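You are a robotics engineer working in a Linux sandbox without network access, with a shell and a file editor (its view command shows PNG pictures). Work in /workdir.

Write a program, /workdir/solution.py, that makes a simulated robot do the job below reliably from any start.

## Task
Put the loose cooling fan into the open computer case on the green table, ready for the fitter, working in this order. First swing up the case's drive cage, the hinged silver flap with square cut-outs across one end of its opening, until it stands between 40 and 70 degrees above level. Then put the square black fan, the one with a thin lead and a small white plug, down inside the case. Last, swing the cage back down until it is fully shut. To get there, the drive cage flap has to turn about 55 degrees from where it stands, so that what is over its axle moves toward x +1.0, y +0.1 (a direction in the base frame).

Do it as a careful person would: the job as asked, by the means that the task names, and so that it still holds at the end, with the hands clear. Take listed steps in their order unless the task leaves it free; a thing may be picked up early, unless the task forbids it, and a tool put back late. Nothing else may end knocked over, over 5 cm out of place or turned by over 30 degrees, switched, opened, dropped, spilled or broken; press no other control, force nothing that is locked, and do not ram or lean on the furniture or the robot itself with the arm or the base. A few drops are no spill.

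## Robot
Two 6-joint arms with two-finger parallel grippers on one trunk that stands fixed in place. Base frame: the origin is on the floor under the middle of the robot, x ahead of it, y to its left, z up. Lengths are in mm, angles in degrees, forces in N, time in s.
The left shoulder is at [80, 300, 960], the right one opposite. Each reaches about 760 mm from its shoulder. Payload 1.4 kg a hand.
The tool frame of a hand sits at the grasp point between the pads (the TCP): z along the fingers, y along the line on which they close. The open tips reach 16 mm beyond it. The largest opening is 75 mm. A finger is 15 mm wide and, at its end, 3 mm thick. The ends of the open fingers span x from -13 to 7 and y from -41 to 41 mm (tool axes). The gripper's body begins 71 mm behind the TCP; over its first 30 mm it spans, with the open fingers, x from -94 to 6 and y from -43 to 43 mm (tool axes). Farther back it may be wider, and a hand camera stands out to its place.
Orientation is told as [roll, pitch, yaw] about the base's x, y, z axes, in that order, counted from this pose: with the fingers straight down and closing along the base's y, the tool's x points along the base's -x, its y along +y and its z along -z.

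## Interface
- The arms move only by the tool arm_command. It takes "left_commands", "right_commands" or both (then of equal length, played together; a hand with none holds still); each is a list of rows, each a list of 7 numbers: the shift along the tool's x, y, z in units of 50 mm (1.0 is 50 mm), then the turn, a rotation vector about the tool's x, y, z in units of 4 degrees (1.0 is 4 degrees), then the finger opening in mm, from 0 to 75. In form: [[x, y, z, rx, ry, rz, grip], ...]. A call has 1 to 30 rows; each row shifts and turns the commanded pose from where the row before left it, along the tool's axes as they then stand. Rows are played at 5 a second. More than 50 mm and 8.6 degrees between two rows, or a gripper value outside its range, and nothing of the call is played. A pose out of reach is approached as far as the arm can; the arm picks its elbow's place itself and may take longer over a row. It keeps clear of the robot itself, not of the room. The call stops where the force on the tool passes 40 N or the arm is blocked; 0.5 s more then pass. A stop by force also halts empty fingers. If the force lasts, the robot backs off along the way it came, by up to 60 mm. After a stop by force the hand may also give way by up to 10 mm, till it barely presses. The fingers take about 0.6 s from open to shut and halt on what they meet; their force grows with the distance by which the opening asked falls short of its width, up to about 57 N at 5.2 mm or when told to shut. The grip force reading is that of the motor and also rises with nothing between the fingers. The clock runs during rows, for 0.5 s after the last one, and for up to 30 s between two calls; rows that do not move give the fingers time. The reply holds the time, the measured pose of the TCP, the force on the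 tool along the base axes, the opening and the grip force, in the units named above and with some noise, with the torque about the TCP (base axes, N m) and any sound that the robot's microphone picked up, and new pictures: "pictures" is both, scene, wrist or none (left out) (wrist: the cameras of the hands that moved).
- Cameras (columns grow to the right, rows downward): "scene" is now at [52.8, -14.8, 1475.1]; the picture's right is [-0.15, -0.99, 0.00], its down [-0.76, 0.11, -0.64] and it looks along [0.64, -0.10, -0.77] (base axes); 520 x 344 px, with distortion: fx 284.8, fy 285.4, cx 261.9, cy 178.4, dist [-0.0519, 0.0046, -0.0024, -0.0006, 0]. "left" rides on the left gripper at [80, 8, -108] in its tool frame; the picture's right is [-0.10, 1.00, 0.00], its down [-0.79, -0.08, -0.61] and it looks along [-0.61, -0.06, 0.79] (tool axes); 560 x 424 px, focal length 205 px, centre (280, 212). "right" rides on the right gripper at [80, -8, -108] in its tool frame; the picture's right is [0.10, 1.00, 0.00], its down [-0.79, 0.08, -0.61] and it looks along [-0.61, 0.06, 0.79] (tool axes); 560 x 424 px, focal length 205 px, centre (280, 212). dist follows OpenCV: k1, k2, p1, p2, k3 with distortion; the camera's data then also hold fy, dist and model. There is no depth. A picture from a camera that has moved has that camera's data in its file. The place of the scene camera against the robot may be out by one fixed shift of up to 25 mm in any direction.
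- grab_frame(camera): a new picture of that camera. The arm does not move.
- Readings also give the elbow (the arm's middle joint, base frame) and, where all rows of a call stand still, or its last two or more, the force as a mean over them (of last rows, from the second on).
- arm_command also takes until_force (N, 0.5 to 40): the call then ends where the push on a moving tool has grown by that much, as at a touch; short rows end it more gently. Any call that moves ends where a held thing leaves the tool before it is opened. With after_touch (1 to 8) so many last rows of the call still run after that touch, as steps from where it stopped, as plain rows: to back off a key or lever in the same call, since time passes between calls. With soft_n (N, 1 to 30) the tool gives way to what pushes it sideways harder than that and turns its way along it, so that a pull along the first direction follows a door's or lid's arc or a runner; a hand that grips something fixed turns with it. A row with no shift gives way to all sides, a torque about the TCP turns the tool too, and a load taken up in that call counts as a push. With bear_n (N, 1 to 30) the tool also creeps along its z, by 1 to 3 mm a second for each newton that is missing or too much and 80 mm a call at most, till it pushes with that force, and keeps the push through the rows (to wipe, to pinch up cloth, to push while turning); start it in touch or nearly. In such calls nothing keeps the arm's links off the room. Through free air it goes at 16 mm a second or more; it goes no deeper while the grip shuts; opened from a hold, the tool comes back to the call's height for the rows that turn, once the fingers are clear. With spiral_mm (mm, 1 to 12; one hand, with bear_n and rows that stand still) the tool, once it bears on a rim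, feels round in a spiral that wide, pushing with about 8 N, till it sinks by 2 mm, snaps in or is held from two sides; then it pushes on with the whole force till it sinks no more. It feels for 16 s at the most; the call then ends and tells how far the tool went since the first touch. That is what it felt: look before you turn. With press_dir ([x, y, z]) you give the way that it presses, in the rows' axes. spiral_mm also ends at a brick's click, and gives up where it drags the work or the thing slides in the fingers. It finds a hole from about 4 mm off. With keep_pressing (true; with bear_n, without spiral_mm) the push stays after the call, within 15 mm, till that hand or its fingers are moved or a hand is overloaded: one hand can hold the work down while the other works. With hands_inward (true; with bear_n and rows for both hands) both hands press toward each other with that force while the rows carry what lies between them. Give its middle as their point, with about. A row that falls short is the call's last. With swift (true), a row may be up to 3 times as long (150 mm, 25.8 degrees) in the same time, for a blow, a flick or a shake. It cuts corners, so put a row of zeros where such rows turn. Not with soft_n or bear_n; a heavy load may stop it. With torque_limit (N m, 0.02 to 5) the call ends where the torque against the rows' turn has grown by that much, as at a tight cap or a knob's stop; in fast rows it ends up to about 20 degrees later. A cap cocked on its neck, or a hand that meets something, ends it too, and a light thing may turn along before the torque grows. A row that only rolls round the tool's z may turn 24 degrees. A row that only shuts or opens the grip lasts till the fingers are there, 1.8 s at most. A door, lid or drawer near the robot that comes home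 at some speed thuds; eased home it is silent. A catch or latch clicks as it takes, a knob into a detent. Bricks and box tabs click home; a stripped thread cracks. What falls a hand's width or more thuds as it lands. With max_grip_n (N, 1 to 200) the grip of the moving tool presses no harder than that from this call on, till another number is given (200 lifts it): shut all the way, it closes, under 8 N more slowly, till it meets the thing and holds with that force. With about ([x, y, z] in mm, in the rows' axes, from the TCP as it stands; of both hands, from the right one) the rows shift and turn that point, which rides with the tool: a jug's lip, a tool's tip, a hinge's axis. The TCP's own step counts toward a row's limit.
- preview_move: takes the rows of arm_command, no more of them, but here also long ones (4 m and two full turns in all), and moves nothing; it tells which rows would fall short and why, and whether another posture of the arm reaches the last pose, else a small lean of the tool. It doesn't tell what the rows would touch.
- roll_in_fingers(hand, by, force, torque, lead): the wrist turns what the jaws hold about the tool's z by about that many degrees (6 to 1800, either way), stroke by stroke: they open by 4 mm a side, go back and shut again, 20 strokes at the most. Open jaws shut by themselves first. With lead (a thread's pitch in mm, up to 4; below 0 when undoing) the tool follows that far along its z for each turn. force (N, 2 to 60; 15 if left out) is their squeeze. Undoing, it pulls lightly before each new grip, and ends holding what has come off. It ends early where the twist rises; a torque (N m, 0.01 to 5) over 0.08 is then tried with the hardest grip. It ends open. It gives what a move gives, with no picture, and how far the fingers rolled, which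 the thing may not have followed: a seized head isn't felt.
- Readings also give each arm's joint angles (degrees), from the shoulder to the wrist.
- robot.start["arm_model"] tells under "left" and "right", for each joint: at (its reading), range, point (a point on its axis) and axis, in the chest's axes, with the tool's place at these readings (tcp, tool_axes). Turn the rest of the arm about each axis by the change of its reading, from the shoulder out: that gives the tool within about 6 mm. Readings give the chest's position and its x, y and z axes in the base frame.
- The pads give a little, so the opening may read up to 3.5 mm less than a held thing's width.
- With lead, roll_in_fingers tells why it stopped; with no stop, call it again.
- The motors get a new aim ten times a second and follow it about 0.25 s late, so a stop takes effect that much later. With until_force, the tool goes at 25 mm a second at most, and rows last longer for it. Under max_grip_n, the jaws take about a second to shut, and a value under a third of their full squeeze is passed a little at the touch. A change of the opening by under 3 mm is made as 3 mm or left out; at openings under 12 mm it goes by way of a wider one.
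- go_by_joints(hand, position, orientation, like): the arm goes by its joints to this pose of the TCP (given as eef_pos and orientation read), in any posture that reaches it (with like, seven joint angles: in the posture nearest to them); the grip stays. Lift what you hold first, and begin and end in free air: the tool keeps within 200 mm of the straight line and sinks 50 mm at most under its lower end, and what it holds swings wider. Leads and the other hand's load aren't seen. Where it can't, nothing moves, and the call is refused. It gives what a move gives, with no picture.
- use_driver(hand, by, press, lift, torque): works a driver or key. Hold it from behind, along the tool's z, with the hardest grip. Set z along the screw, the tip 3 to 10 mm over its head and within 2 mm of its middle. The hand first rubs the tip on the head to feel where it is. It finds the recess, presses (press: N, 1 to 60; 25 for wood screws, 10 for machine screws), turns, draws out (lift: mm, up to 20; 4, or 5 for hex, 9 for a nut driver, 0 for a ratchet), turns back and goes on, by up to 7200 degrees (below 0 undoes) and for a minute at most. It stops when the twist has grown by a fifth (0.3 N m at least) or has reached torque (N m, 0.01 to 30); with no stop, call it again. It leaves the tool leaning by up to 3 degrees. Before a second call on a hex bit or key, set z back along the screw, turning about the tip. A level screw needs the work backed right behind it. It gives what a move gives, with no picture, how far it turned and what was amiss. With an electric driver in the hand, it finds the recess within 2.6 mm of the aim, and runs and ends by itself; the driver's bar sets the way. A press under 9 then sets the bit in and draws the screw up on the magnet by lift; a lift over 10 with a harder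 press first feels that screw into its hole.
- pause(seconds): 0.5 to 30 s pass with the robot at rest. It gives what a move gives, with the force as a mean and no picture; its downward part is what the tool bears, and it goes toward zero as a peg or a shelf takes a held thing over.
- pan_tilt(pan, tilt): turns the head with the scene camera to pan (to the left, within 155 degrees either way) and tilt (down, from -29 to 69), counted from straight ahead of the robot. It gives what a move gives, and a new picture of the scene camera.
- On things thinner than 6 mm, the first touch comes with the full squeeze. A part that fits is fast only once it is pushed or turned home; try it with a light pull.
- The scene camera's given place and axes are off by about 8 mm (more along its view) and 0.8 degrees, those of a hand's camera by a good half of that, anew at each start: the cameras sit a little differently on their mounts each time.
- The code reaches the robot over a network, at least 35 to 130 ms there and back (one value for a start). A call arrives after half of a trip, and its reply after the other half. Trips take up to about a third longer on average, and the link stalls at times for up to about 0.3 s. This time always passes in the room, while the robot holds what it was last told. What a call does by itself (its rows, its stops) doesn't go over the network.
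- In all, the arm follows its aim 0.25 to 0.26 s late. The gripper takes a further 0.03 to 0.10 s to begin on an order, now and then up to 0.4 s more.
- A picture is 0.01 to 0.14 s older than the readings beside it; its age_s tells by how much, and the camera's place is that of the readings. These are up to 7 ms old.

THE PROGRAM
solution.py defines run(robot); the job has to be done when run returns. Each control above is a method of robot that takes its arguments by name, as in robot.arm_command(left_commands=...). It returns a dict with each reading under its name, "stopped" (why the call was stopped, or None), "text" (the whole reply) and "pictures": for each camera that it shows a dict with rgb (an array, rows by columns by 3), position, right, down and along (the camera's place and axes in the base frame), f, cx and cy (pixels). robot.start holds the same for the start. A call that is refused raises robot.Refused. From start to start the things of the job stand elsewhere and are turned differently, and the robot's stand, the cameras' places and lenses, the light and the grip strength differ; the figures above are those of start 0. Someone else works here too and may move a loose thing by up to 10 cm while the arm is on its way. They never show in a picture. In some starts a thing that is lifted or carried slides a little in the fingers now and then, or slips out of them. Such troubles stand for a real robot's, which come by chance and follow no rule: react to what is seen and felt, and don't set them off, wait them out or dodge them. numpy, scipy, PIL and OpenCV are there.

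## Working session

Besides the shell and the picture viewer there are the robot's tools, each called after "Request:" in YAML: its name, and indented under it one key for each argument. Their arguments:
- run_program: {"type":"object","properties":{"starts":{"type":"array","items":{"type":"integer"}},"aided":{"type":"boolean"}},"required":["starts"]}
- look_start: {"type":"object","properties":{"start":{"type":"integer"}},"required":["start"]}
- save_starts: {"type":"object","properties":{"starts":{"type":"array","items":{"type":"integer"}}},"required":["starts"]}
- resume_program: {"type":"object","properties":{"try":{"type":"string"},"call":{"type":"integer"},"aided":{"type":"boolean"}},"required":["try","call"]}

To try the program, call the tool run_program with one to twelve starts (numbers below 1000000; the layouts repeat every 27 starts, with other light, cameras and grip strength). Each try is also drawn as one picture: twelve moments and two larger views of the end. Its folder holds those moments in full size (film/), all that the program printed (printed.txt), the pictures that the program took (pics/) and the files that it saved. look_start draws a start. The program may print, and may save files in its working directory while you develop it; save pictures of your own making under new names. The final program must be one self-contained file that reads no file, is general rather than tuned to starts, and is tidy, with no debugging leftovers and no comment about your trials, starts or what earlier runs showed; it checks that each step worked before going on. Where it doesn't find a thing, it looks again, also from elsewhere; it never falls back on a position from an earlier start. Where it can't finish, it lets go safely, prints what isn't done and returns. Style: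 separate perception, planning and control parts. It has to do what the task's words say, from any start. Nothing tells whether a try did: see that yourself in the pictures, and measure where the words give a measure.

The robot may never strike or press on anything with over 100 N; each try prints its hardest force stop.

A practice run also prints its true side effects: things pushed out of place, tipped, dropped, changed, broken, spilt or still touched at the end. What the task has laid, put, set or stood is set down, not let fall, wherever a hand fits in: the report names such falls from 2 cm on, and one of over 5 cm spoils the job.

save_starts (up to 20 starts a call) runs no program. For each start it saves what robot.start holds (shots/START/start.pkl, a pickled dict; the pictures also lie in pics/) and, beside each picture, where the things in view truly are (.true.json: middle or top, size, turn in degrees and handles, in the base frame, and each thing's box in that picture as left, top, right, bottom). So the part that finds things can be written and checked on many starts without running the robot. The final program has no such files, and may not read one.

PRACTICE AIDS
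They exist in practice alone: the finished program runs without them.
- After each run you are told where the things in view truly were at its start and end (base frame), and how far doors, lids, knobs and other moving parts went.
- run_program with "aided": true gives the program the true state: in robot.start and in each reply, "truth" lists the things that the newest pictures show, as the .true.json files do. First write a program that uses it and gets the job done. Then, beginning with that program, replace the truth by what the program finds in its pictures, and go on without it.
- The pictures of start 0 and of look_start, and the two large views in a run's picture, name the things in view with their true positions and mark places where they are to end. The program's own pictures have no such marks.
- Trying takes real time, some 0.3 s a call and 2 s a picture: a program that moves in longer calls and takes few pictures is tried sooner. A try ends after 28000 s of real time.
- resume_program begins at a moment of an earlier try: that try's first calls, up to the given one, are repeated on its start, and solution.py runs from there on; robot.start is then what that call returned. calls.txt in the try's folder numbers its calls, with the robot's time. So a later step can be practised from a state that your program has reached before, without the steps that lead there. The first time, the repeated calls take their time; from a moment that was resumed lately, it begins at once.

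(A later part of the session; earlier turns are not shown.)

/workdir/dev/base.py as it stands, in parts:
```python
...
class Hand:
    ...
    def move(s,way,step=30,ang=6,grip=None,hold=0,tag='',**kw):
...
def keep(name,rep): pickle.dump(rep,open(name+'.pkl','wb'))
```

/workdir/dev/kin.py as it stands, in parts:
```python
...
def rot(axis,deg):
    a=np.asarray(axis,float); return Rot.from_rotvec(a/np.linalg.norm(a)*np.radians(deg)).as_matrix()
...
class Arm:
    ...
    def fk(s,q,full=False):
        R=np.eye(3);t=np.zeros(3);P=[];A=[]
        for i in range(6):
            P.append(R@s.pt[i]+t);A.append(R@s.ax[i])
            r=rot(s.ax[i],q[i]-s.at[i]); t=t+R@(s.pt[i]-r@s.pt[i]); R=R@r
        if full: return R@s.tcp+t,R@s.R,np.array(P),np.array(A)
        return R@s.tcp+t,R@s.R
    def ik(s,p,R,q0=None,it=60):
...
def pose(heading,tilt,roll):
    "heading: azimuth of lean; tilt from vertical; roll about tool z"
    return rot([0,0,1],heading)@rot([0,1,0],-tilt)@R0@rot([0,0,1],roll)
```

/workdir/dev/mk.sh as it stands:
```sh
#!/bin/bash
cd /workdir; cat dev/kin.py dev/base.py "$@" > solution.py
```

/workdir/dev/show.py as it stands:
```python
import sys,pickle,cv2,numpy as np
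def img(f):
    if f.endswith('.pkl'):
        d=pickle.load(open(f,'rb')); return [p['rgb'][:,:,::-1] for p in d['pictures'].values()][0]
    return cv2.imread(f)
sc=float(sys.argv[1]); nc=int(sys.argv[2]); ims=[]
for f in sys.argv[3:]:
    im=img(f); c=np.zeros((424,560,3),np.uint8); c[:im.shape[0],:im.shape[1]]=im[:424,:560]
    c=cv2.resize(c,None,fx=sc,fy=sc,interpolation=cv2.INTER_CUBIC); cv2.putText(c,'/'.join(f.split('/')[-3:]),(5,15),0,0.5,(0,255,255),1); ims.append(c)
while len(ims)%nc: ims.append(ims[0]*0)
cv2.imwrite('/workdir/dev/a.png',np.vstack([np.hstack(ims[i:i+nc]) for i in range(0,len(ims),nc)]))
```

View /workdir/dev/a.png

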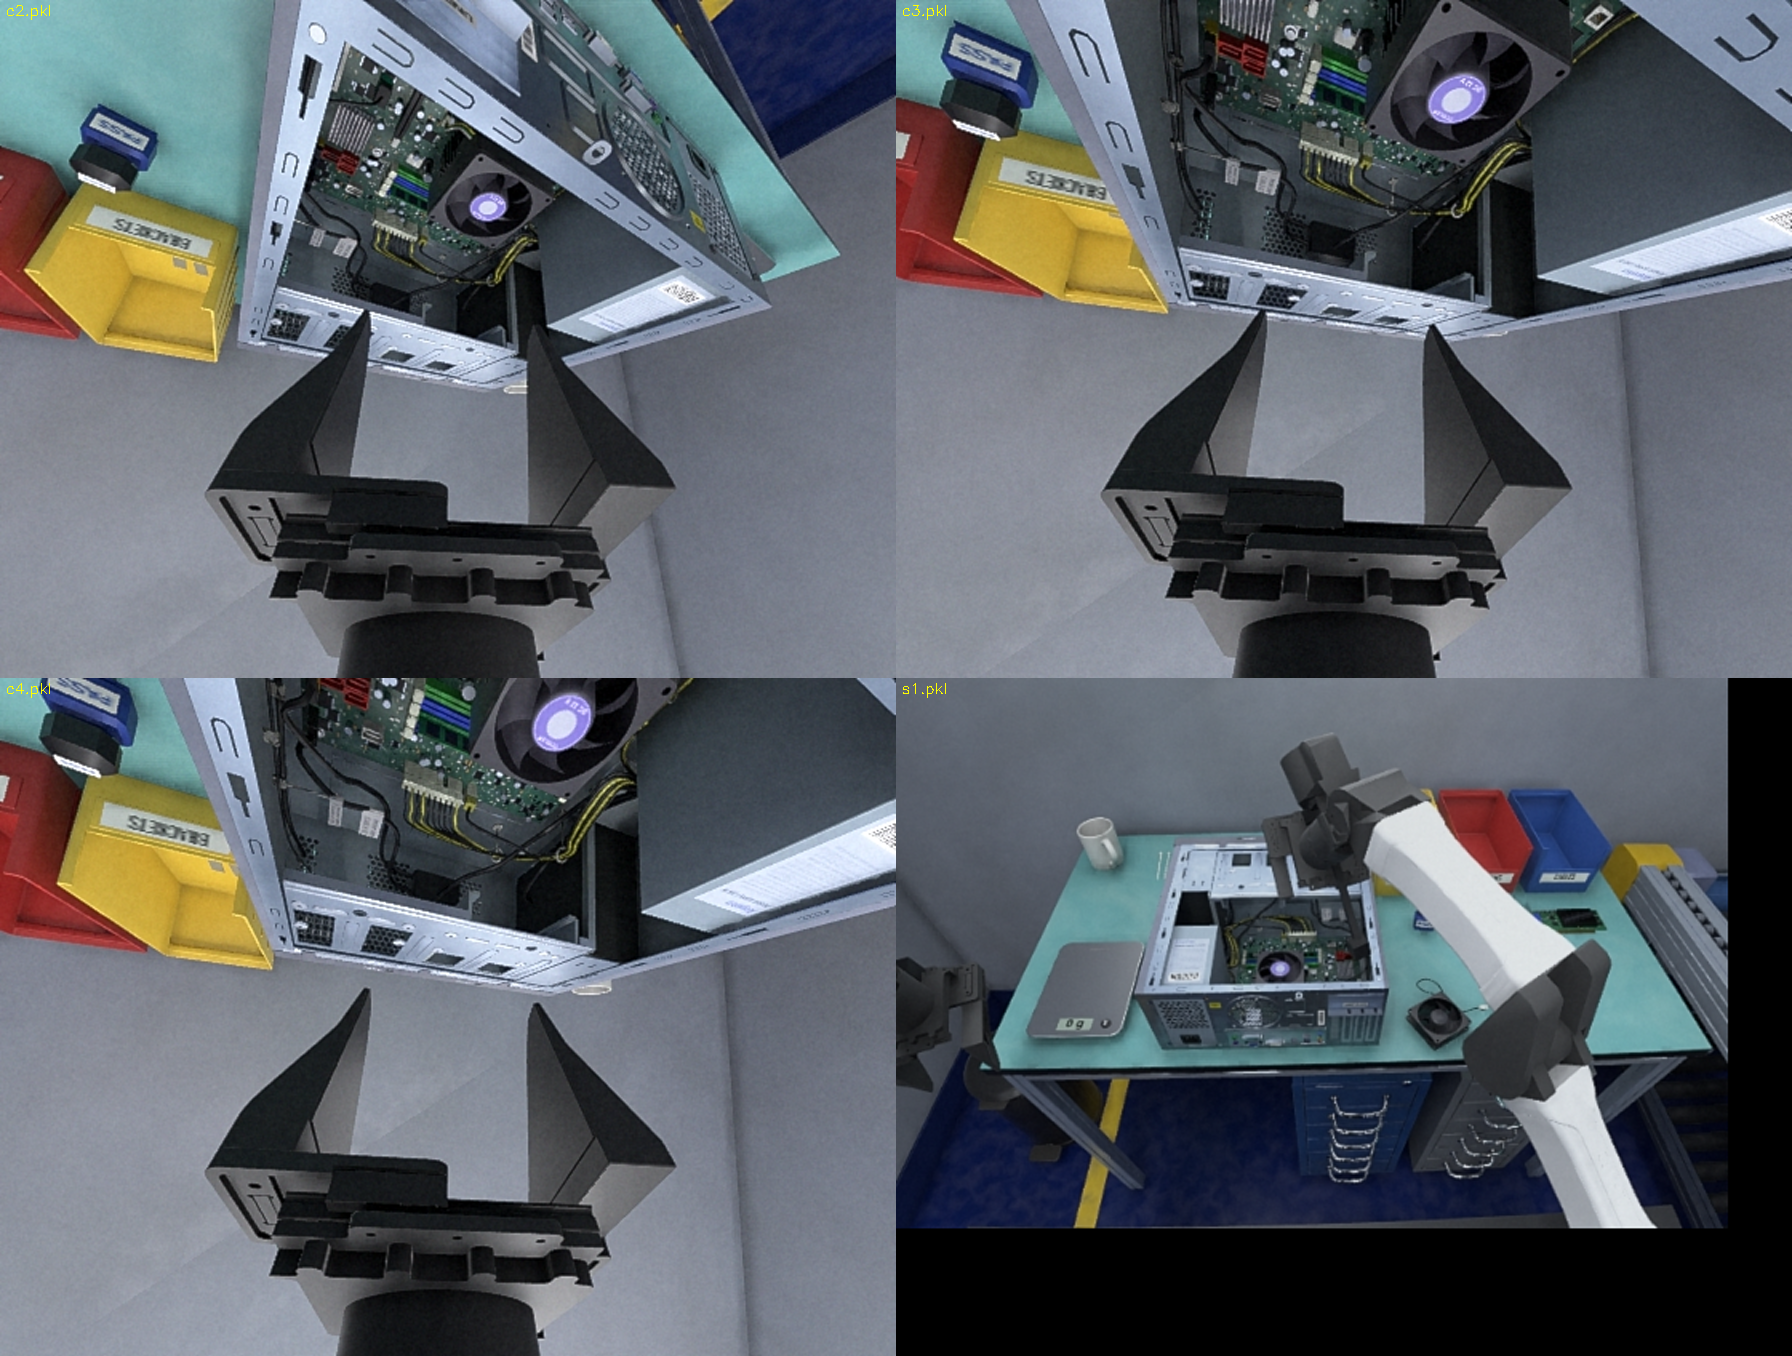

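View /workdir/runs/004_start15/film.png

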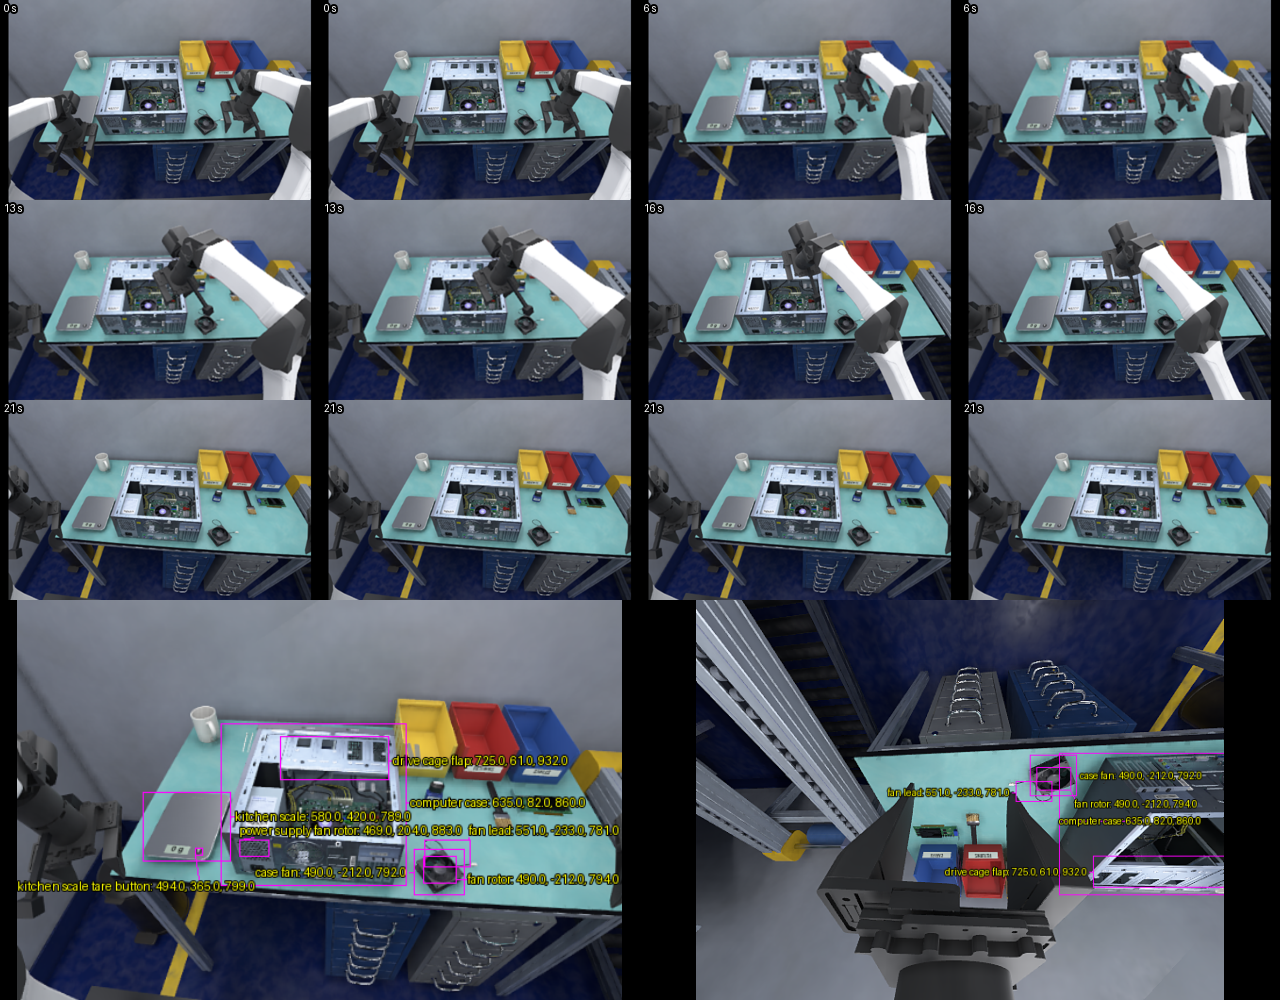

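```bash
cd /workdir; cat > dev/pnp1.py <<'E'
import pickle,sys,cv2; sys.path.insert(0,'dev')
from kin import *
from scipy.optimize import least_squares
def cam(p): 
    return np.array(p['position']),np.array([p['right'],p['down'],p['along']]).T
obs={'f1':[(378,216),(491,182),(510,285),(416,308)],'f2':[(1252-896,152),(1417-896,97),(1433-896,255),(1308-896,287)],'f3':[(341,884-678),(538,820-678),(554,992-678),(407,1028-678)]}
c=np.array([490,-212,805.]); Rf=rot([0,0,1],120)
H=np.array([[1,1,0],[1,-1,0],[-1,-1,0],[-1,1,0]])*35.75@Rf.T+c
for k,o in obs.items():
    p=pickle.load(open(f'runs/004_start15/{k}.pkl','rb'))['pictures']['right']; C,R=cam(p)
    o=(np.array(o)+0.5)/1.6-0.5
    pr=lambda X,C,R:(lambda x:x[:,:2]/x[:,2:]*p['f']+[p['cx'],p['cy']])((X-C)@R)
    u=pr(H,C,R); idx=[np.argmin(np.linalg.norm(u-u.mean(0)-(oo-o.mean(0)),axis=1)) for oo in o]; X=H[idx]
    print(k,np.round(u[idx]-o,1).tolist())
    r=least_squares(lambda x:(pr(X,C+x[:3],Rot.from_rotvec(np.radians(x[3:])).as_matrix()@R)-o).ravel(),np.zeros(6))
    print(np.round(r.x,1),np.round(r.fun,1))
E
python3 dev/pnp1.py; python3 - <<'E'
import pickle
d=pickle.load(open('/workdir/runs/004_start15/f3.pkl','rb')); print(d.keys()); print(d['text'][:1500]); print(d['truth'][:3])
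E
```

```text
f1 [[-1.6, -8.9], [1.7, -8.9], [1.0, -4.2], [-1.5, -4.4]]
[-12.1  -4.1   2.    0.8  -1.   -0.9] [-0. -0. -0.  0.  0. -0.  0.  0.]
f2 [[-2.4, -12.9], [1.3, -13.5], [1.4, -5.0], [-2.3, -5.2]]
[-13.4  -8.5  -1.    2.3  -2.3  -0.7] [ 0.  -0.  -0.   0.   0.1 -0.1 -0.1 -0. ]
f3 [[-6.9, -23.4], [0.1, -24.1], [0.1, -10.4], [-4.3, -11.4]]
[-11.8 -10.6  -1.7   2.8  -0.7  -0.8] [-0.4 -0.4 -0.   0.3 -0.1 -0.1  0.7  0.1]
dict_keys(['stopped', 'text', 'taken', 'truth', 'pictures'])
taken
[{'name': 'drive cage flap', 'centre': [725.0, 61.0, 932.0], 'handles': [[658.0, -4.0, 934.0]], 'moves': 'turns', 'axis': [0.0, 1.0, 0.0], 'pivot': [786.0, 46.0, 937.0], 'now': -0.0, 'shut_open': [0.0, 95.0]}, {'name': 'case fan', 'centre': [490.0, -212.0, 792.0], 'size': [80.0, 80.0, 25.0], 'yaw': 120.0, 'tilt': 0, 'foot_top_z': [780.0, 805.0]}, {'name': 'computer case', 'centre': [635.0, 82.0, 860.0], 'size': [373.0, 390.0, 161.0], 'yaw': -90.0, 'tilt': 0, 'foot_top_z': [780.0, 941.0]}]
```

```bash
cd /workdir; cat >> dev/base.py <<'E'
def jway(h,p,R,q0=None):
    "joint-space way from the commanded pose"
    k=h.kin; qa,e=k.ik(h.cp,h.cR,h.q); qb,e=k.ik(np.array(p,float),R,qa if q0 is None else q0)
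    if e>1: print('UNREACHABLE',p,e,qb)
    n=max(1,int(np.abs(qb-qa).max()/5)+1)
    return [k.fk(qa+(qb-qa)*(i+1)/n) for i in range(n)]
def jmove(h,p,R,**kw): return h.move(jway(h,p,R),step=45,ang=8,**kw)
def tr(rep): return {t['name']:t for t in rep['truth']}
def snap(robot,name,cam,h=None):
    r=robot.grab_frame(camera=cam)
    if h is not None: r['tool']=(h.p,h.R,h.w)
    keep(name,r); return r
E
cat > dev/e2.py <<'E'
def run(robot):
    R=Hand(robot,'right'); L=Hand(robot,'left')
    L.move([(L.p+[0,0,100],pose(0,0,0))])
    R.move([(R.p+[0,0,100],pose(0,0,0))])
    jmove(R,[350,-450,1000],pose(-25,10,0))
    jmove(L,[420,200,1120],pose(-20,60,0))
    jmove(L,[520,60,1200],pose(-40,90,0))
    robot.pan_tilt(pan=20,tilt=35); snap(robot,'g_s1','scene',L)
    jmove(L,[520,60,1200],pose(-40,90,90));  snap(robot,'g_s2','scene',L)
    snap(robot,'g75','left',L)
    L.move([],grip=40,hold=4); snap(robot,'g40','left',L)
    L.move([],grip=0,hold=4); snap(robot,'g0','left',L); snap(robot,'g_s3','scene',L)
    L.move([],grip=75,hold=4)
    robot.pan_tilt(pan=10,tilt=45)
    T=tr(robot.start); piv=np.array(T['drive cage flap']['pivot'])
    jmove(L,[520,150,1100],pose(-20,45,90)); snap(robot,'k1','left',L)
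    jmove(L,[560,120,1030],pose(-20,45,90)); snap(robot,'k2','left',L)
    e=np.array([piv[0]-128,70,934.])
    Rt=pose(-10,60,90)
    jmove(L,e+[-70,10,60],Rt); snap(robot,'k3','left',L)
    L.move([(e+[-35,5,25],Rt)],grip=50,step=10); snap(robot,'k4','left',L)
    L.move([(e+[5,0,5],Rt)],step=8,hold=2); snap(robot,'k5','left',L); snap(robot,'k5s','scene',L)
    for a in (10,20,30,40,50,55):
        p=np.array([piv[0]-123*np.cos(np.radians(a)),70,piv[2]+123*np.sin(np.radians(a))+15])
        rep=L.move([(p,pose(-10,60+a*0.2,90))],step=8,pictures='wrist'); keep(f'o{a}',rep); print(a,tr(rep).get('drive cage flap',{}).get('now'),L.kin.ik(p,pose(-10,60+a*0.2,90),L.q)[1])
    snap(robot,'k6s','scene',L)
    L.move([(L.cp+[-70,10,10],L.cR)],step=10); r=snap(robot,'k7','left',L); print(tr(r).get('drive cage flap'))
    jmove(L,[520,150,1100],pose(-20,45,90)); snap(robot,'k8','left',L)
    jmove(L,[520,150,1050],pose(-20,30,0)); snap(robot,'k9','left',L)
    jmove(L,[300,420,1050],pose(20,20,0)); r=snap(robot,'k9s','scene',L); print(tr(r).get('drive cage flap'))
E
dev/mk.sh dev/e2.py
```

```text
(no output)
```

Request:
run_program:
  starts: [15]
  aided: true

```text
start 15: the program ran to its end; ended at 50 s after 43 calls; force stops 0; side effects: none; picture: runs/005_start15/film.png
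truly, at the start (base frame, mm): drive cage flap middle [725.0, 61.0, 932.0], turned to -0.0 degrees (shut 0.0, open 95.0); case fan middle [490.0, -212.0, 792.0], turned 120.0 degrees; computer case middle [635.0, 82.0, 860.0], turned -90.0 degrees; fan rotor middle [490.0, -212.0, 794.0], turned to 0.0 degrees (shut 0.0, open 360.0); fan plug middle [520.0, -304.0, 783.0], turned -180.0 degrees; power supply fan rotor middle [469.0, 204.0, 883.0], turned to 0.0 degrees (shut 0.0, open 360.0); fan lead middle [551.0, -233.0, 781.0]; kitchen scale tare button middle [494.0, 365.0, 799.0], slid to -0.0 (shut 0.0, open 2.0); card slot cover middle [462.0, -28.0, 841.0], turned -90.0 degrees; kitchen scale middle [580.0, 420.0, 789.0], turned -90.0 degrees; pass stamp middle [730.0, -230.0, 815.0], turned -100.0 degrees; dust brush middle [727.0, -410.0, 786.0], turned -180.0 degrees; processor fan rotor middle [564.0, 61.0, 844.0], turned to -0.0 degrees (shut 0.0, open 360.0); top grey drawer cabinet drawer middle [578.0, -430.0, 537.0], slid to 0.0 (shut 0.0, open 315.0); low-profile memory module middle [637.0, 62.0, 805.0], turned -90.0 degrees; graphics card middle [742.0, -542.0, 787.0], turned -180.0 degrees
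truly, at the end (base frame, mm): drive cage flap middle [734.0, 61.0, 968.0], turned to 35.7 degrees (shut 0.0, open 95.0); case fan middle [490.0, -212.0, 792.0], turned 120.0 degrees; computer case middle [635.0, 81.0, 860.0], turned -90.0 degrees; fan plug middle [520.0, -304.0, 783.0], turned -180.0 degrees; power supply fan rotor middle [469.0, 203.0, 883.0], turned to 0.0 degrees (shut 0.0, open 360.0); kitchen scale tare button middle [494.0, 365.0, 799.0], slid to -0.0 (shut 0.0, open 2.0); fan rotor middle [490.0, -212.0, 794.0], turned to 0.0 degrees (shut 0.0, open 360.0); fan lead middle [551.0, -233.0, 781.0]; kitchen scale middle [580.0, 420.0, 789.0], turned -90.0 degrees; dust brush middle [727.0, -410.0, 786.0], turned -180.0 degrees
truly, parts that move: drive cage flap turns from 0 (shut) to 95 (open) degrees: -0 at the start, -0 to 35.7 on the way, 35.7 at the end; fan rotor turns from 0 (shut) to 360 (open) degrees: 0 at the start, 0 to 0 on the way, 0 at the end; power supply fan rotor turns from 0 (shut) to 360 (open) degrees: 0 at the start, 0 to 0 on the way, 0 at the end; kitchen scale tare button slides from 0 (shut) to 2 (open) mm: -0 at the start, -0 to -0 on the way, -0 at the end; processor fan rotor turns from 0 (shut) to 360 (open) degrees: -0 at the start, -0 to -0 on the way, 0 at the end; top grey drawer cabinet drawer slides from 0 (shut) to 315 (open) mm: 0 at the start, 0 to 0 on the way, 0 at the end
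  1.  108.8 -78.6] stop None
 t=29.0 left cmd [623.  75. 959.] err [-3.6  0.8  1.5] rot [-0.1  0.2  0.2] F [-4.9  2.9 -0.6] w 49.9 q [ 30.6  36.7  87.6  -2.4 107.9 -79. ] stop None
 t=31.2 left cmd [663.  70. 939.] err [-0.9 -0.7  6.8] rot [-0.7 -0.8  0.3] F [-6.2  3.4 -0.6] w 49.9 q [ 28.8  46.5  75.   -1.  106.3 -80. ] stop None
 t=32.9 left cmd [664.9  70.  973.4] err [ -0.9  -1.  -13.6] rot [ 0.3  1.1 -0.1] F [ 0.5 -0.4 -2.2] w 49.9 q [ 28.8  46.   72.7   1.8 106.4 -80.7] stop None
10 -0.0 0.0018275903190616226
 t=34.0 left cmd [670.4  70.  994.1] err [ -7.1  -0.3 -31. ] rot [ 1.3  4.2 -0.2] F [-2.4  0.6 -4.5] w 49.9 q [ 28.7  45.9  71.1   4.8 106.1 -80.8] stop None
20 0.4 0.010481990342455063
 t=35.2 left cmd [ 679.5   70.  1013.5] err [-14.8  -0.3 -40.7] rot [ 2.2  7.  -0.3] F [-10.3   4.2  -4.2] w 50.3 q [ 28.6  46.   68.    8.7 105.9 -81. ] stop None
30 4.9 0.029675018601668685
 t=36.4 left cmd [ 691.8   70.  1031.1] err [-15.4  -2.1 -24.3] rot [ 1.6  5.7 -0.1] F [-11.6   2.5   0. ] w 49.9 q [ 28.4  46.4  62.3  10.4 106.4 -81.7] stop None
40 22.1 0.017965659427499406
 t=37.5 left cmd [ 706.9   70.  1046.2] err [-21.6  -1.8 -25.1] rot [2.4 7.7 0.2] F [-19.    6.4   0.4] w 50.3 q [ 28.   48.9  54.6  15.8 106.4 -82.1] stop None
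50 29.6 0.05143119533472232
 t=38.5 left cmd [ 715.5   70.  1052.8] err [-27.2  -2.  -27.8] rot [2.8 9.7 0.4] F [-21.1   6.6   0.5] w 50.3 q [ 27.9  50.7  49.7  20.  106.4 -81.9] stop None
55 31.8 0.005339500366551193
 t=40.7 left cmd [ 645.5   80.  1062.8] err [ 2.6  0.1 -9.1] rot [-0.3  1.1 -0. ] F [ 6.8 -3.3  0.6] w 49.9 q [ 28.9  34.4  78.5  -2.  107.6 -82.9] stop None
{'name': 'drive cage flap', 'centre': [734.0, 61.0, 968.0], 'handles': [[680.0, -4.0, 1009.0]], 'moves': 'turns', 'axis': [0.0, 1.0, 0.0], 'pivot': [786.0, 46.0, 937.0], 'now': 35.7, 'shut_open': [0.0, 95.0]}
 t=43.3 left cmd [ 520.  150. 1100.] err [ 2.1 -3.2 -2.2] rot [0.1 0.1 0.1] F [-3.2  0.4 -3.2] w 49.9 q [ 24.7  11.1  81.4  42.7  93.4 -86.7] stop None
 t=47.5 left cmd [ 520.  150. 1050.] err [-0.  -0.2  3.3] rot [ 0.3 -0.5 -0.3] F [-10.1   2.9  -4.9] w 49.9 q [18.  35.  43.9 70.7 89.2 -2.2] stop None
 t=50.3 left cmd [ 300.  420. 1050.] err [ 1.6 -0.6  0.1] rot [0.2 0.1 0.1] F [4.6 2.5 4.6] w 49.9 q [-26.6  -7.4  95.2  72.2  87.9  -6.2] stop None
{'name': 'drive cage flap', 'centre': [734.0, 61.0, 968.0], 'handles': [[680.0, -4.0, 1009.0]], 'moves': 'turns', 'axis': [0.0, 1.0, 0.0], 'pivot': [786.0, 46.0, 937.0], 'now': 35.7, 'shut_open': [0.0, 95.0]}
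```

```bash
cd /workdir/runs/005_start15; python3 ../../dev/show.py 1.1 3 k1.pkl k2.pkl k3.pkl k4.pkl k5.pkl o20.pkl o55.pkl k7.pkl k8.pkl; cp ../../dev/a.png ../../dev/b.png;  python3 ../../dev/show.py 1.5 2 g_s1.pkl g_s2.pkl g0.pkl k6s.pkl
```

```text
(no output)
```

View /workdir/dev/b.png

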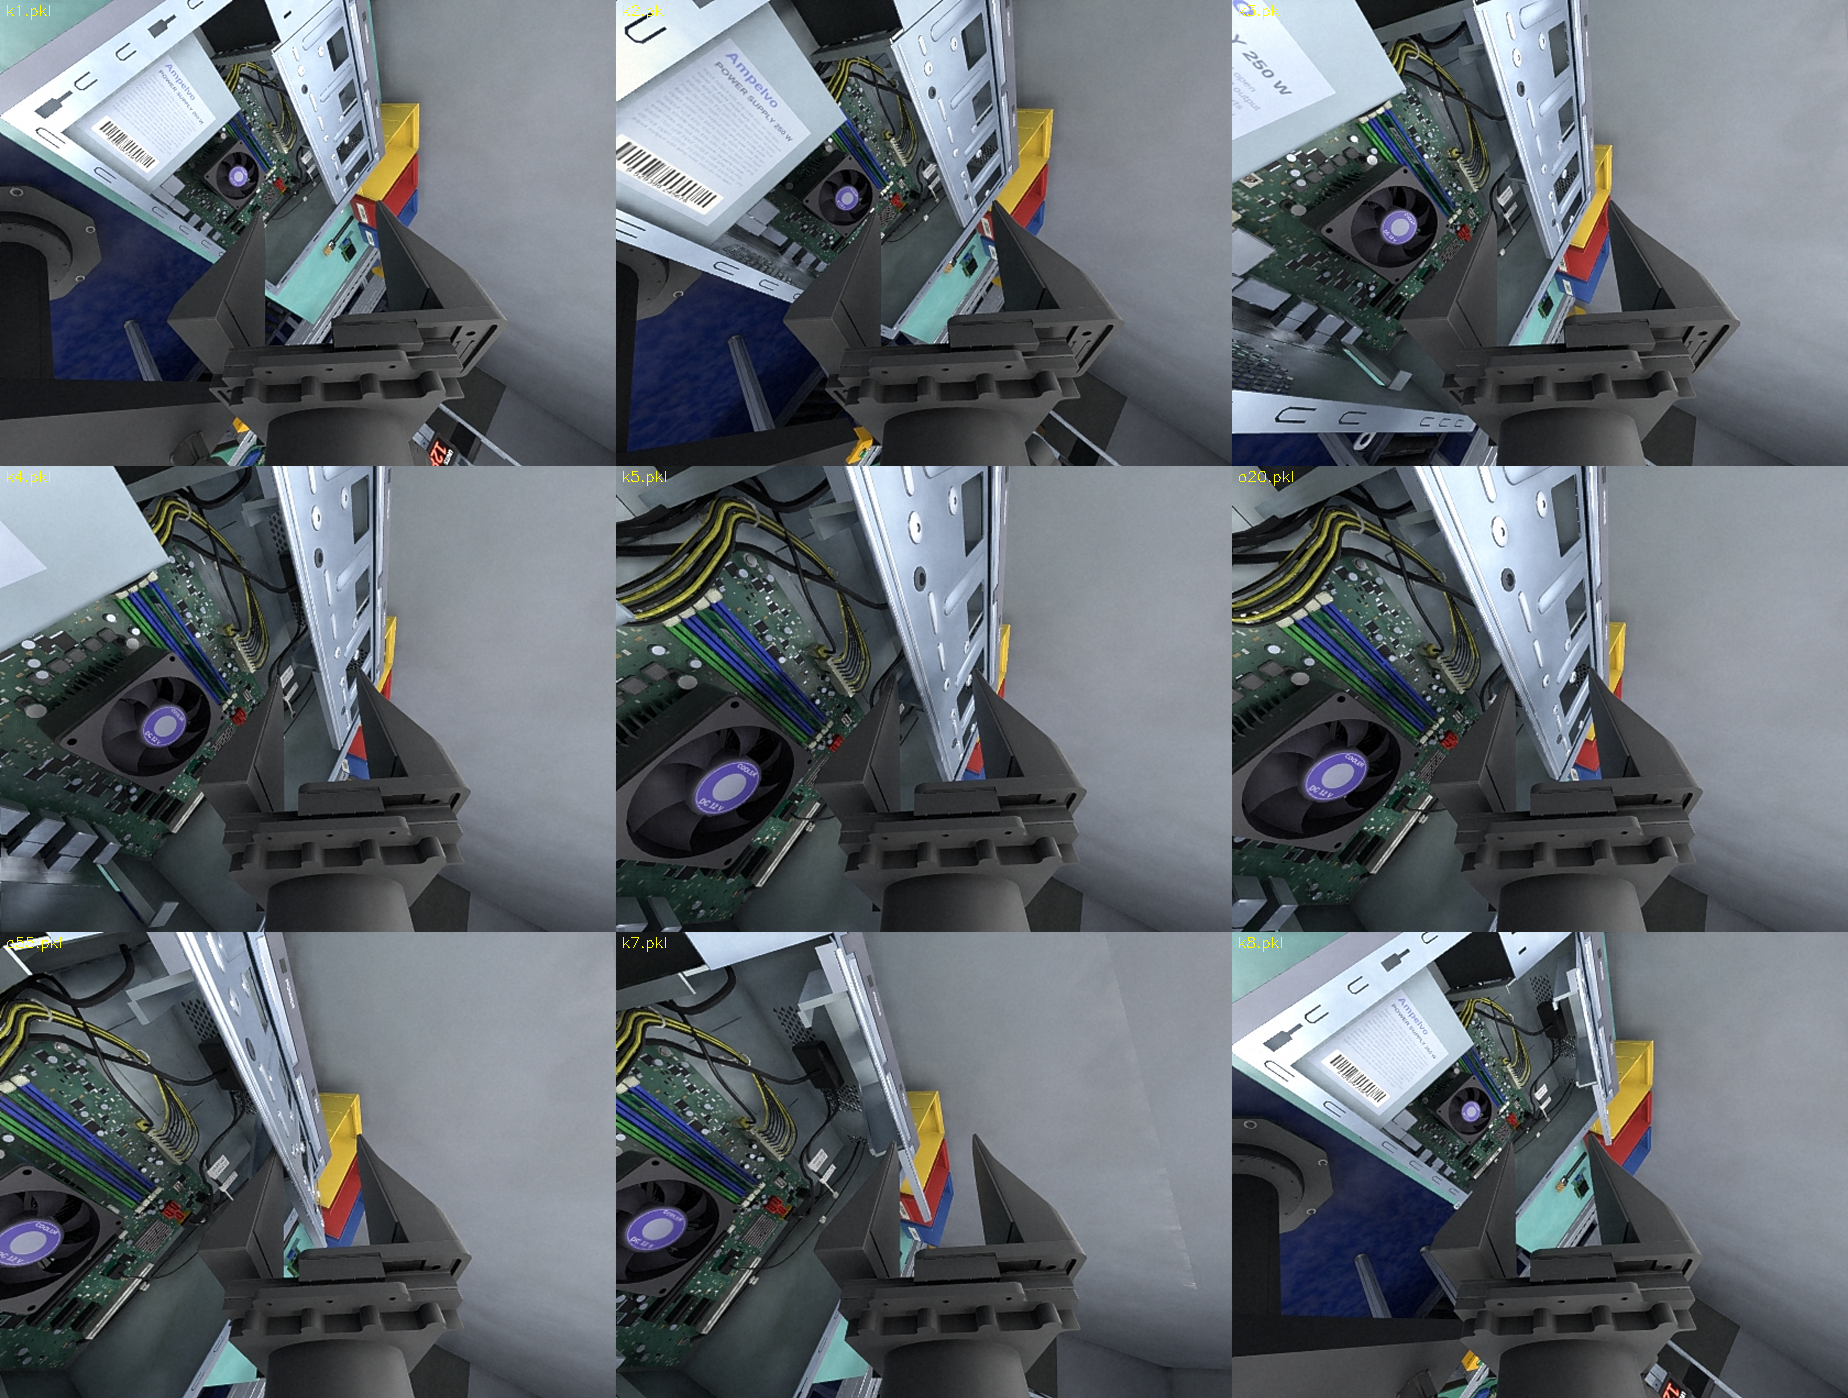

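View /workdir/dev/a.png

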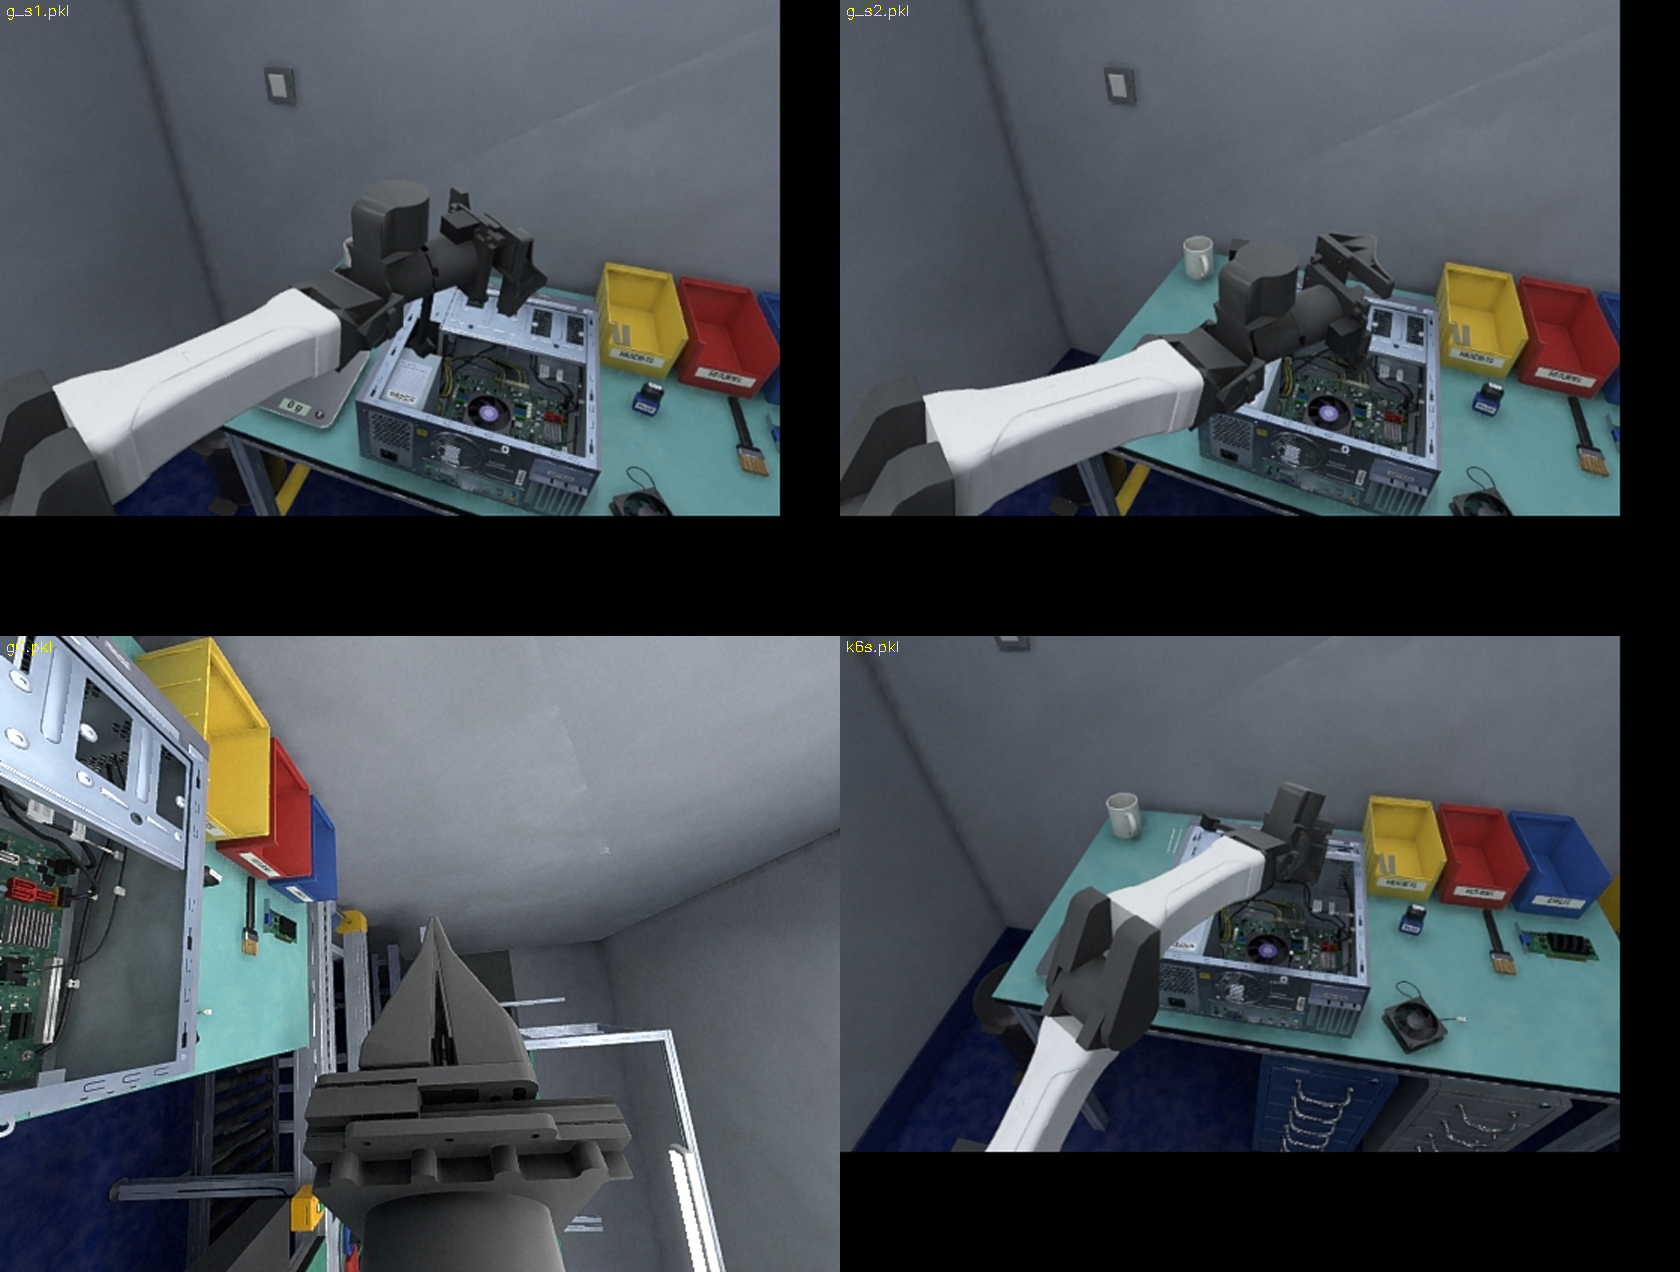

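```bash
cd /workdir; cat > dev/geo.py <<'E'
import pickle,sys,cv2,json; sys.path.insert(0,'/workdir/dev')
from kin import *
from scipy.optimize import least_squares
class Cam:
    def __init__(s,p):
        s.C=np.array(p['position'],float); R=np.array([p['right'],p['down'],p['along']]).T; u,_,vt=np.linalg.svd(R); s.R=u@vt
        s.f=np.array([p['f'],p.get('fy',p['f'])]); s.c=np.array([p['cx'],p['cy']]); s.d=np.array(p.get('dist',np.zeros(5))); s.rgb=p['rgb']
    def pr(s,X,C=None,R=None):
        x=(np.asarray(X,float)-(s.C if C is None else C))@(s.R if R is None else R); z=np.maximum(x[...,2],1); a,b=x[...,0]/z,x[...,1]/z
        r2=np.minimum(a*a+b*b,4); k=1+s.d[0]*r2+s.d[1]*r2*r2
        return np.stack([a*k+2*s.d[2]*a*b+s.d[3]*(r2+2*a*a),b*k+s.d[2]*(r2+2*b*b)+2*s.d[3]*a*b],-1)*s.f+s.c
    def ray(s,uv):
        K=np.array([[s.f[0],0,s.c[0]],[0,s.f[1],s.c[1]],[0,0,1]])
        n=cv2.undistortPoints(np.array(uv,float).reshape(-1,1,2),K,s.d).reshape(-1,2)
        return np.c_[n,np.ones(len(n))]@s.R.T
    def hit(s,uv,z):
        d=s.ray(uv); return s.C+d*((z-s.C[2])/d[:,2])[:,None]
    def to_frame(s,o,Rf):
        s.C=Rf.T@(s.C-o); s.R=Rf.T@s.R; return s
def load(f,c=None):
    d=pickle.load(open(f,'rb')); return Cam(d['pictures'][c] if c else list(d['pictures'].values())[0])
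def truth(s):
    T={}
    for c in ['scene','right','left']:
        for t in json.load(open(f'/workdir/shots/{s}/pics/000_{c}.true.json'))['things']: T.setdefault(t['name'],t)
    return T
def caseframe(T):
    c=T['computer case']; f=T['drive cage flap']
    return np.array([*c['centre'][:2],0.]),rot([0,0,1],c['yaw']+90)
def rect(cam,z,ur=(220,-220),vr=(220,-220),res=2.5):
    u=np.linspace(*ur,int(abs(ur[0]-ur[1])*res)+1); v=np.linspace(*vr,int(abs(vr[0]-vr[1])*res)+1)
    U,V=np.meshgrid(u,v,indexing='ij'); m=cam.pr(np.stack([U,V,U*0+z],-1)).astype(np.float32)
    return cv2.remap(cam.rgb[:,:,::-1].copy(),m[...,0],m[...,1],cv2.INTER_CUBIC)
def grid(im,ur=(220,-220),vr=(220,-220),res=2.5,st=20):
    im=im.copy(); o=im.copy()
    for u in range(-400,401,st):
        y=int(round((ur[0]-u)*res)); cv2.line(o,(0,y),(im.shape[1],y),(0,255,255),1); cv2.putText(im,str(u),(2,y-2),0,0.4,(0,255,255),1)
        x=int(round((vr[0]-u)*res)); cv2.line(o,(x,0),(x,im.shape[0]),(0,255,255),1); cv2.putText(im,str(u),(x+2,12),0,0.35,(0,255,255),1)
    return cv2.addWeighted(im,0.8,o,0.2,0)
E
cat > dev/avg.py <<'E'
from geo import *
ims=[];ref=None;W=[]
for s in [15]+[s for s in range(27) if s not in (2,6,17,15)]:
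    c=load(f'/workdir/shots/{s}/start.pkl','scene').to_frame(*caseframe(truth(s)))
    im=rect(c,938).astype(np.float32); g=cv2.GaussianBlur(im.mean(2),(0,0),3)
    if ref is None: ref=g
    m=np.zeros(g.shape,np.uint8); m[60:1000,80:1020]=1; m[520:930,350:920]=0
    w=np.eye(2,3,dtype=np.float32)
    for sg in (20,8,1):
        _,w=cv2.findTransformECC(cv2.GaussianBlur(ref,(0,0),sg),cv2.GaussianBlur(g,(0,0),sg),w,cv2.MOTION_AFFINE,(3,50,1e-5),m,1)
    print(s,np.round((w@[550,550,1]-550)/2.5,1),np.round(w[:,:2].ravel(),3)); W.append(w)
    ims.append(cv2.warpAffine(im,w,g.shape[::-1],flags=cv2.INTER_LINEAR+cv2.WARP_INVERSE_MAP))
a=np.mean(ims,0); a=cv2.warpAffine(a,np.mean(W,0),g.shape[::-1]); a=np.clip(a+1.5*(a-cv2.GaussianBlur(a,(0,0),5)),0,255).astype(np.uint8)
cv2.imwrite('/workdir/dev/a.png',grid(a))
E
cd dev; python3 avg.py
```

```text
15 [0. 0.] [ 1. -0. -0.  1.]
0 [-13.5 -32.8] [1.022 0.003 0.005 1.019]
1 [-19.6 -14.6] [ 1.045 -0.011  0.022  1.051]
3 [-12.1  -1.7] [ 0.999 -0.001  0.016  0.989]
4 [-18.2 -17. ] [1.043 0.009 0.011 1.037]
5 [-12.1  -6.4] [ 1.011  0.011 -0.016  1.009]
7 [-1.9  3.2] [1.016e+00 1.000e-03 4.000e-03 1.003e+00]
8 [-24.4 -23.5] [ 1.062  0.003 -0.019  1.078]
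9 [-22.    4.8] [1.034e+00 1.000e-03 1.600e-02 1.033e+00]
10 [-14.1 -28.7] [ 1.026  0.007 -0.008  1.026]
11 [ 3.3 -6. ] [ 1.045 -0.006 -0.016  1.036]
12 [-28.2 -14.1] [ 1.054 -0.007  0.022  1.064]
13 [ 3.  11.9] [0.99  0.001 0.006 0.98 ]
14 [-16.5 -13.5] [ 0.992 -0.004  0.008  0.985]
16 [-5.1 -1.5] [ 1.038 -0.003  0.017  1.044]
18 [-2.   2.2] [ 1.007 -0.01   0.023  0.99 ]
19 [-8.   1.5] [ 1.043 -0.004  0.01   1.051]
20 [ -1.6 -13.7] [ 1.022 -0.015  0.024  1.02 ]
21 [-14.9  19.7] [ 1.012 -0.012  0.017  0.996]
22 [  5.7 -41.8] [ 1.039  0.003 -0.008  1.064]
23 [ -9.  -12.9] [ 1.009 -0.007  0.027  1.002]
24 [-18.4 -16. ] [ 1.071  0.031 -0.005  1.1  ]
25 [-29.9  -6.5] [ 1.038  0.005 -0.006  1.045]
26 [-6.1  9. ] [ 1.029 -0.005  0.013  1.033]
```

View /workdir/dev/a.png

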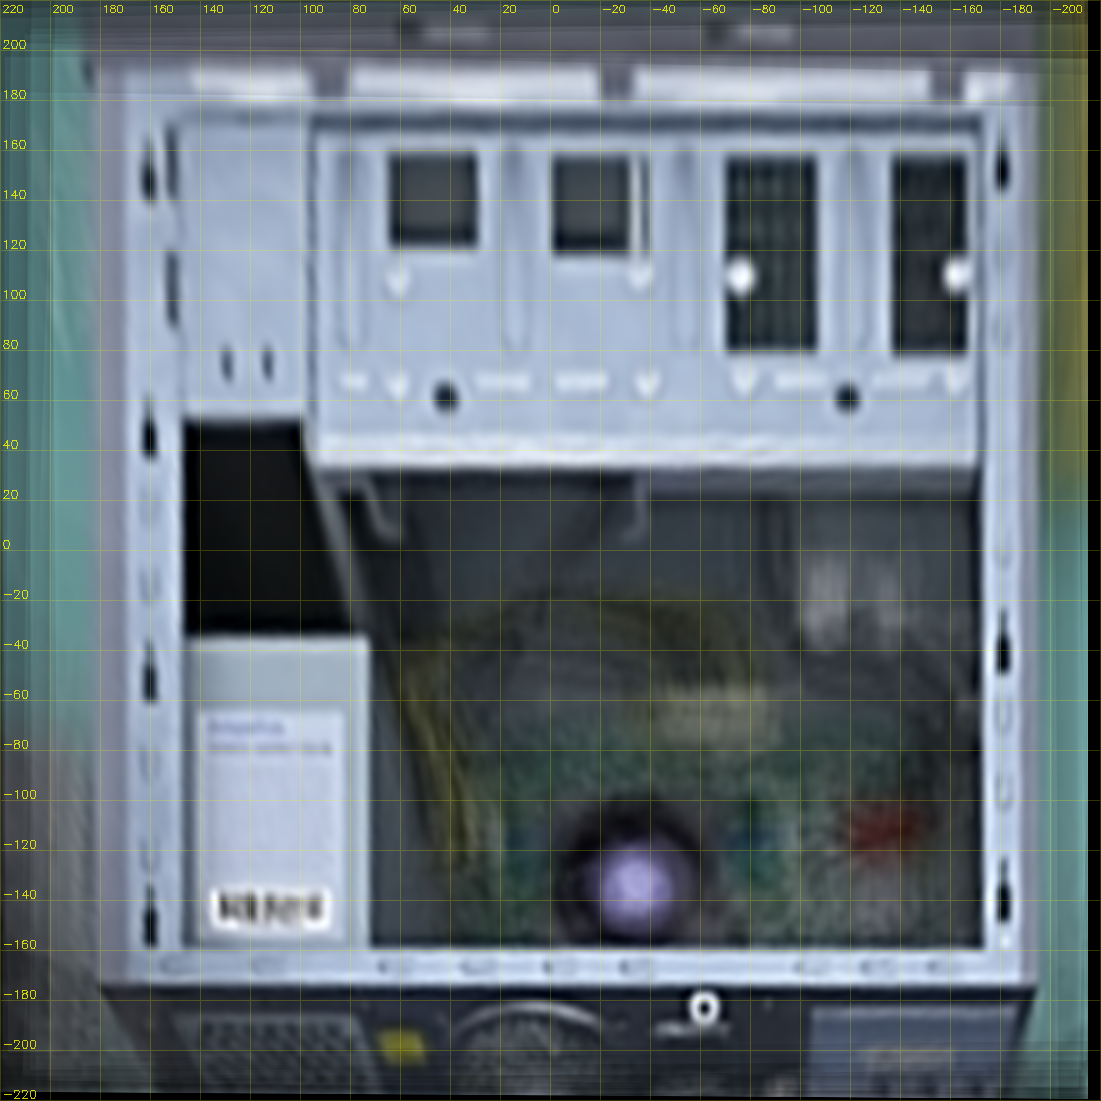

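```bash
cd /workdir/dev; cat > zoom.py <<'E'
import sys,pickle,cv2,numpy as np
def zoom(im,x0,y0,x1,y1,k,gam=1.0,st=10):
    c=cv2.resize(im[y0:y1,x0:x1],None,fx=k,fy=k,interpolation=cv2.INTER_CUBIC); c=(255*(c/255.)**gam).astype(np.uint8); o=c.copy()
    for x in range((x0//st+1)*st,x1,st):
        X=int((x-x0+0.5)*k); cv2.line(o,(X,0),(X,c.shape[0]),(0,255,255),1)
        if x%(2*st)==0: cv2.putText(c,str(x),(X-12,12),0,0.4,(0,255,255),1)
    for y in range((y0//st+1)*st,y1,st):
        Y=int((y-y0+0.5)*k); cv2.line(o,(0,Y),(c.shape[1],Y),(0,255,255),1)
        if y%(2*st)==0: cv2.putText(c,str(y),(0,Y+4),0,0.4,(0,255,255),1)
    return cv2.addWeighted(c,0.85,o,0.15,0)
def img(f,c=None):
    d=pickle.load(open(f,'rb')); return (d['pictures'][c] if c else list(d['pictures'].values())[0])['rgb'][:,:,::-1].copy()
E
python3 - <<'E'
from zoom import *
r='/workdir/runs/005_start15/'
cv2.imwrite('a.png',np.vstack([zoom(img(r+f+'.pkl'),140,170,480,340,4,0.7) for f in ('g75','g40')]))
E
```

```text
(no output)
```

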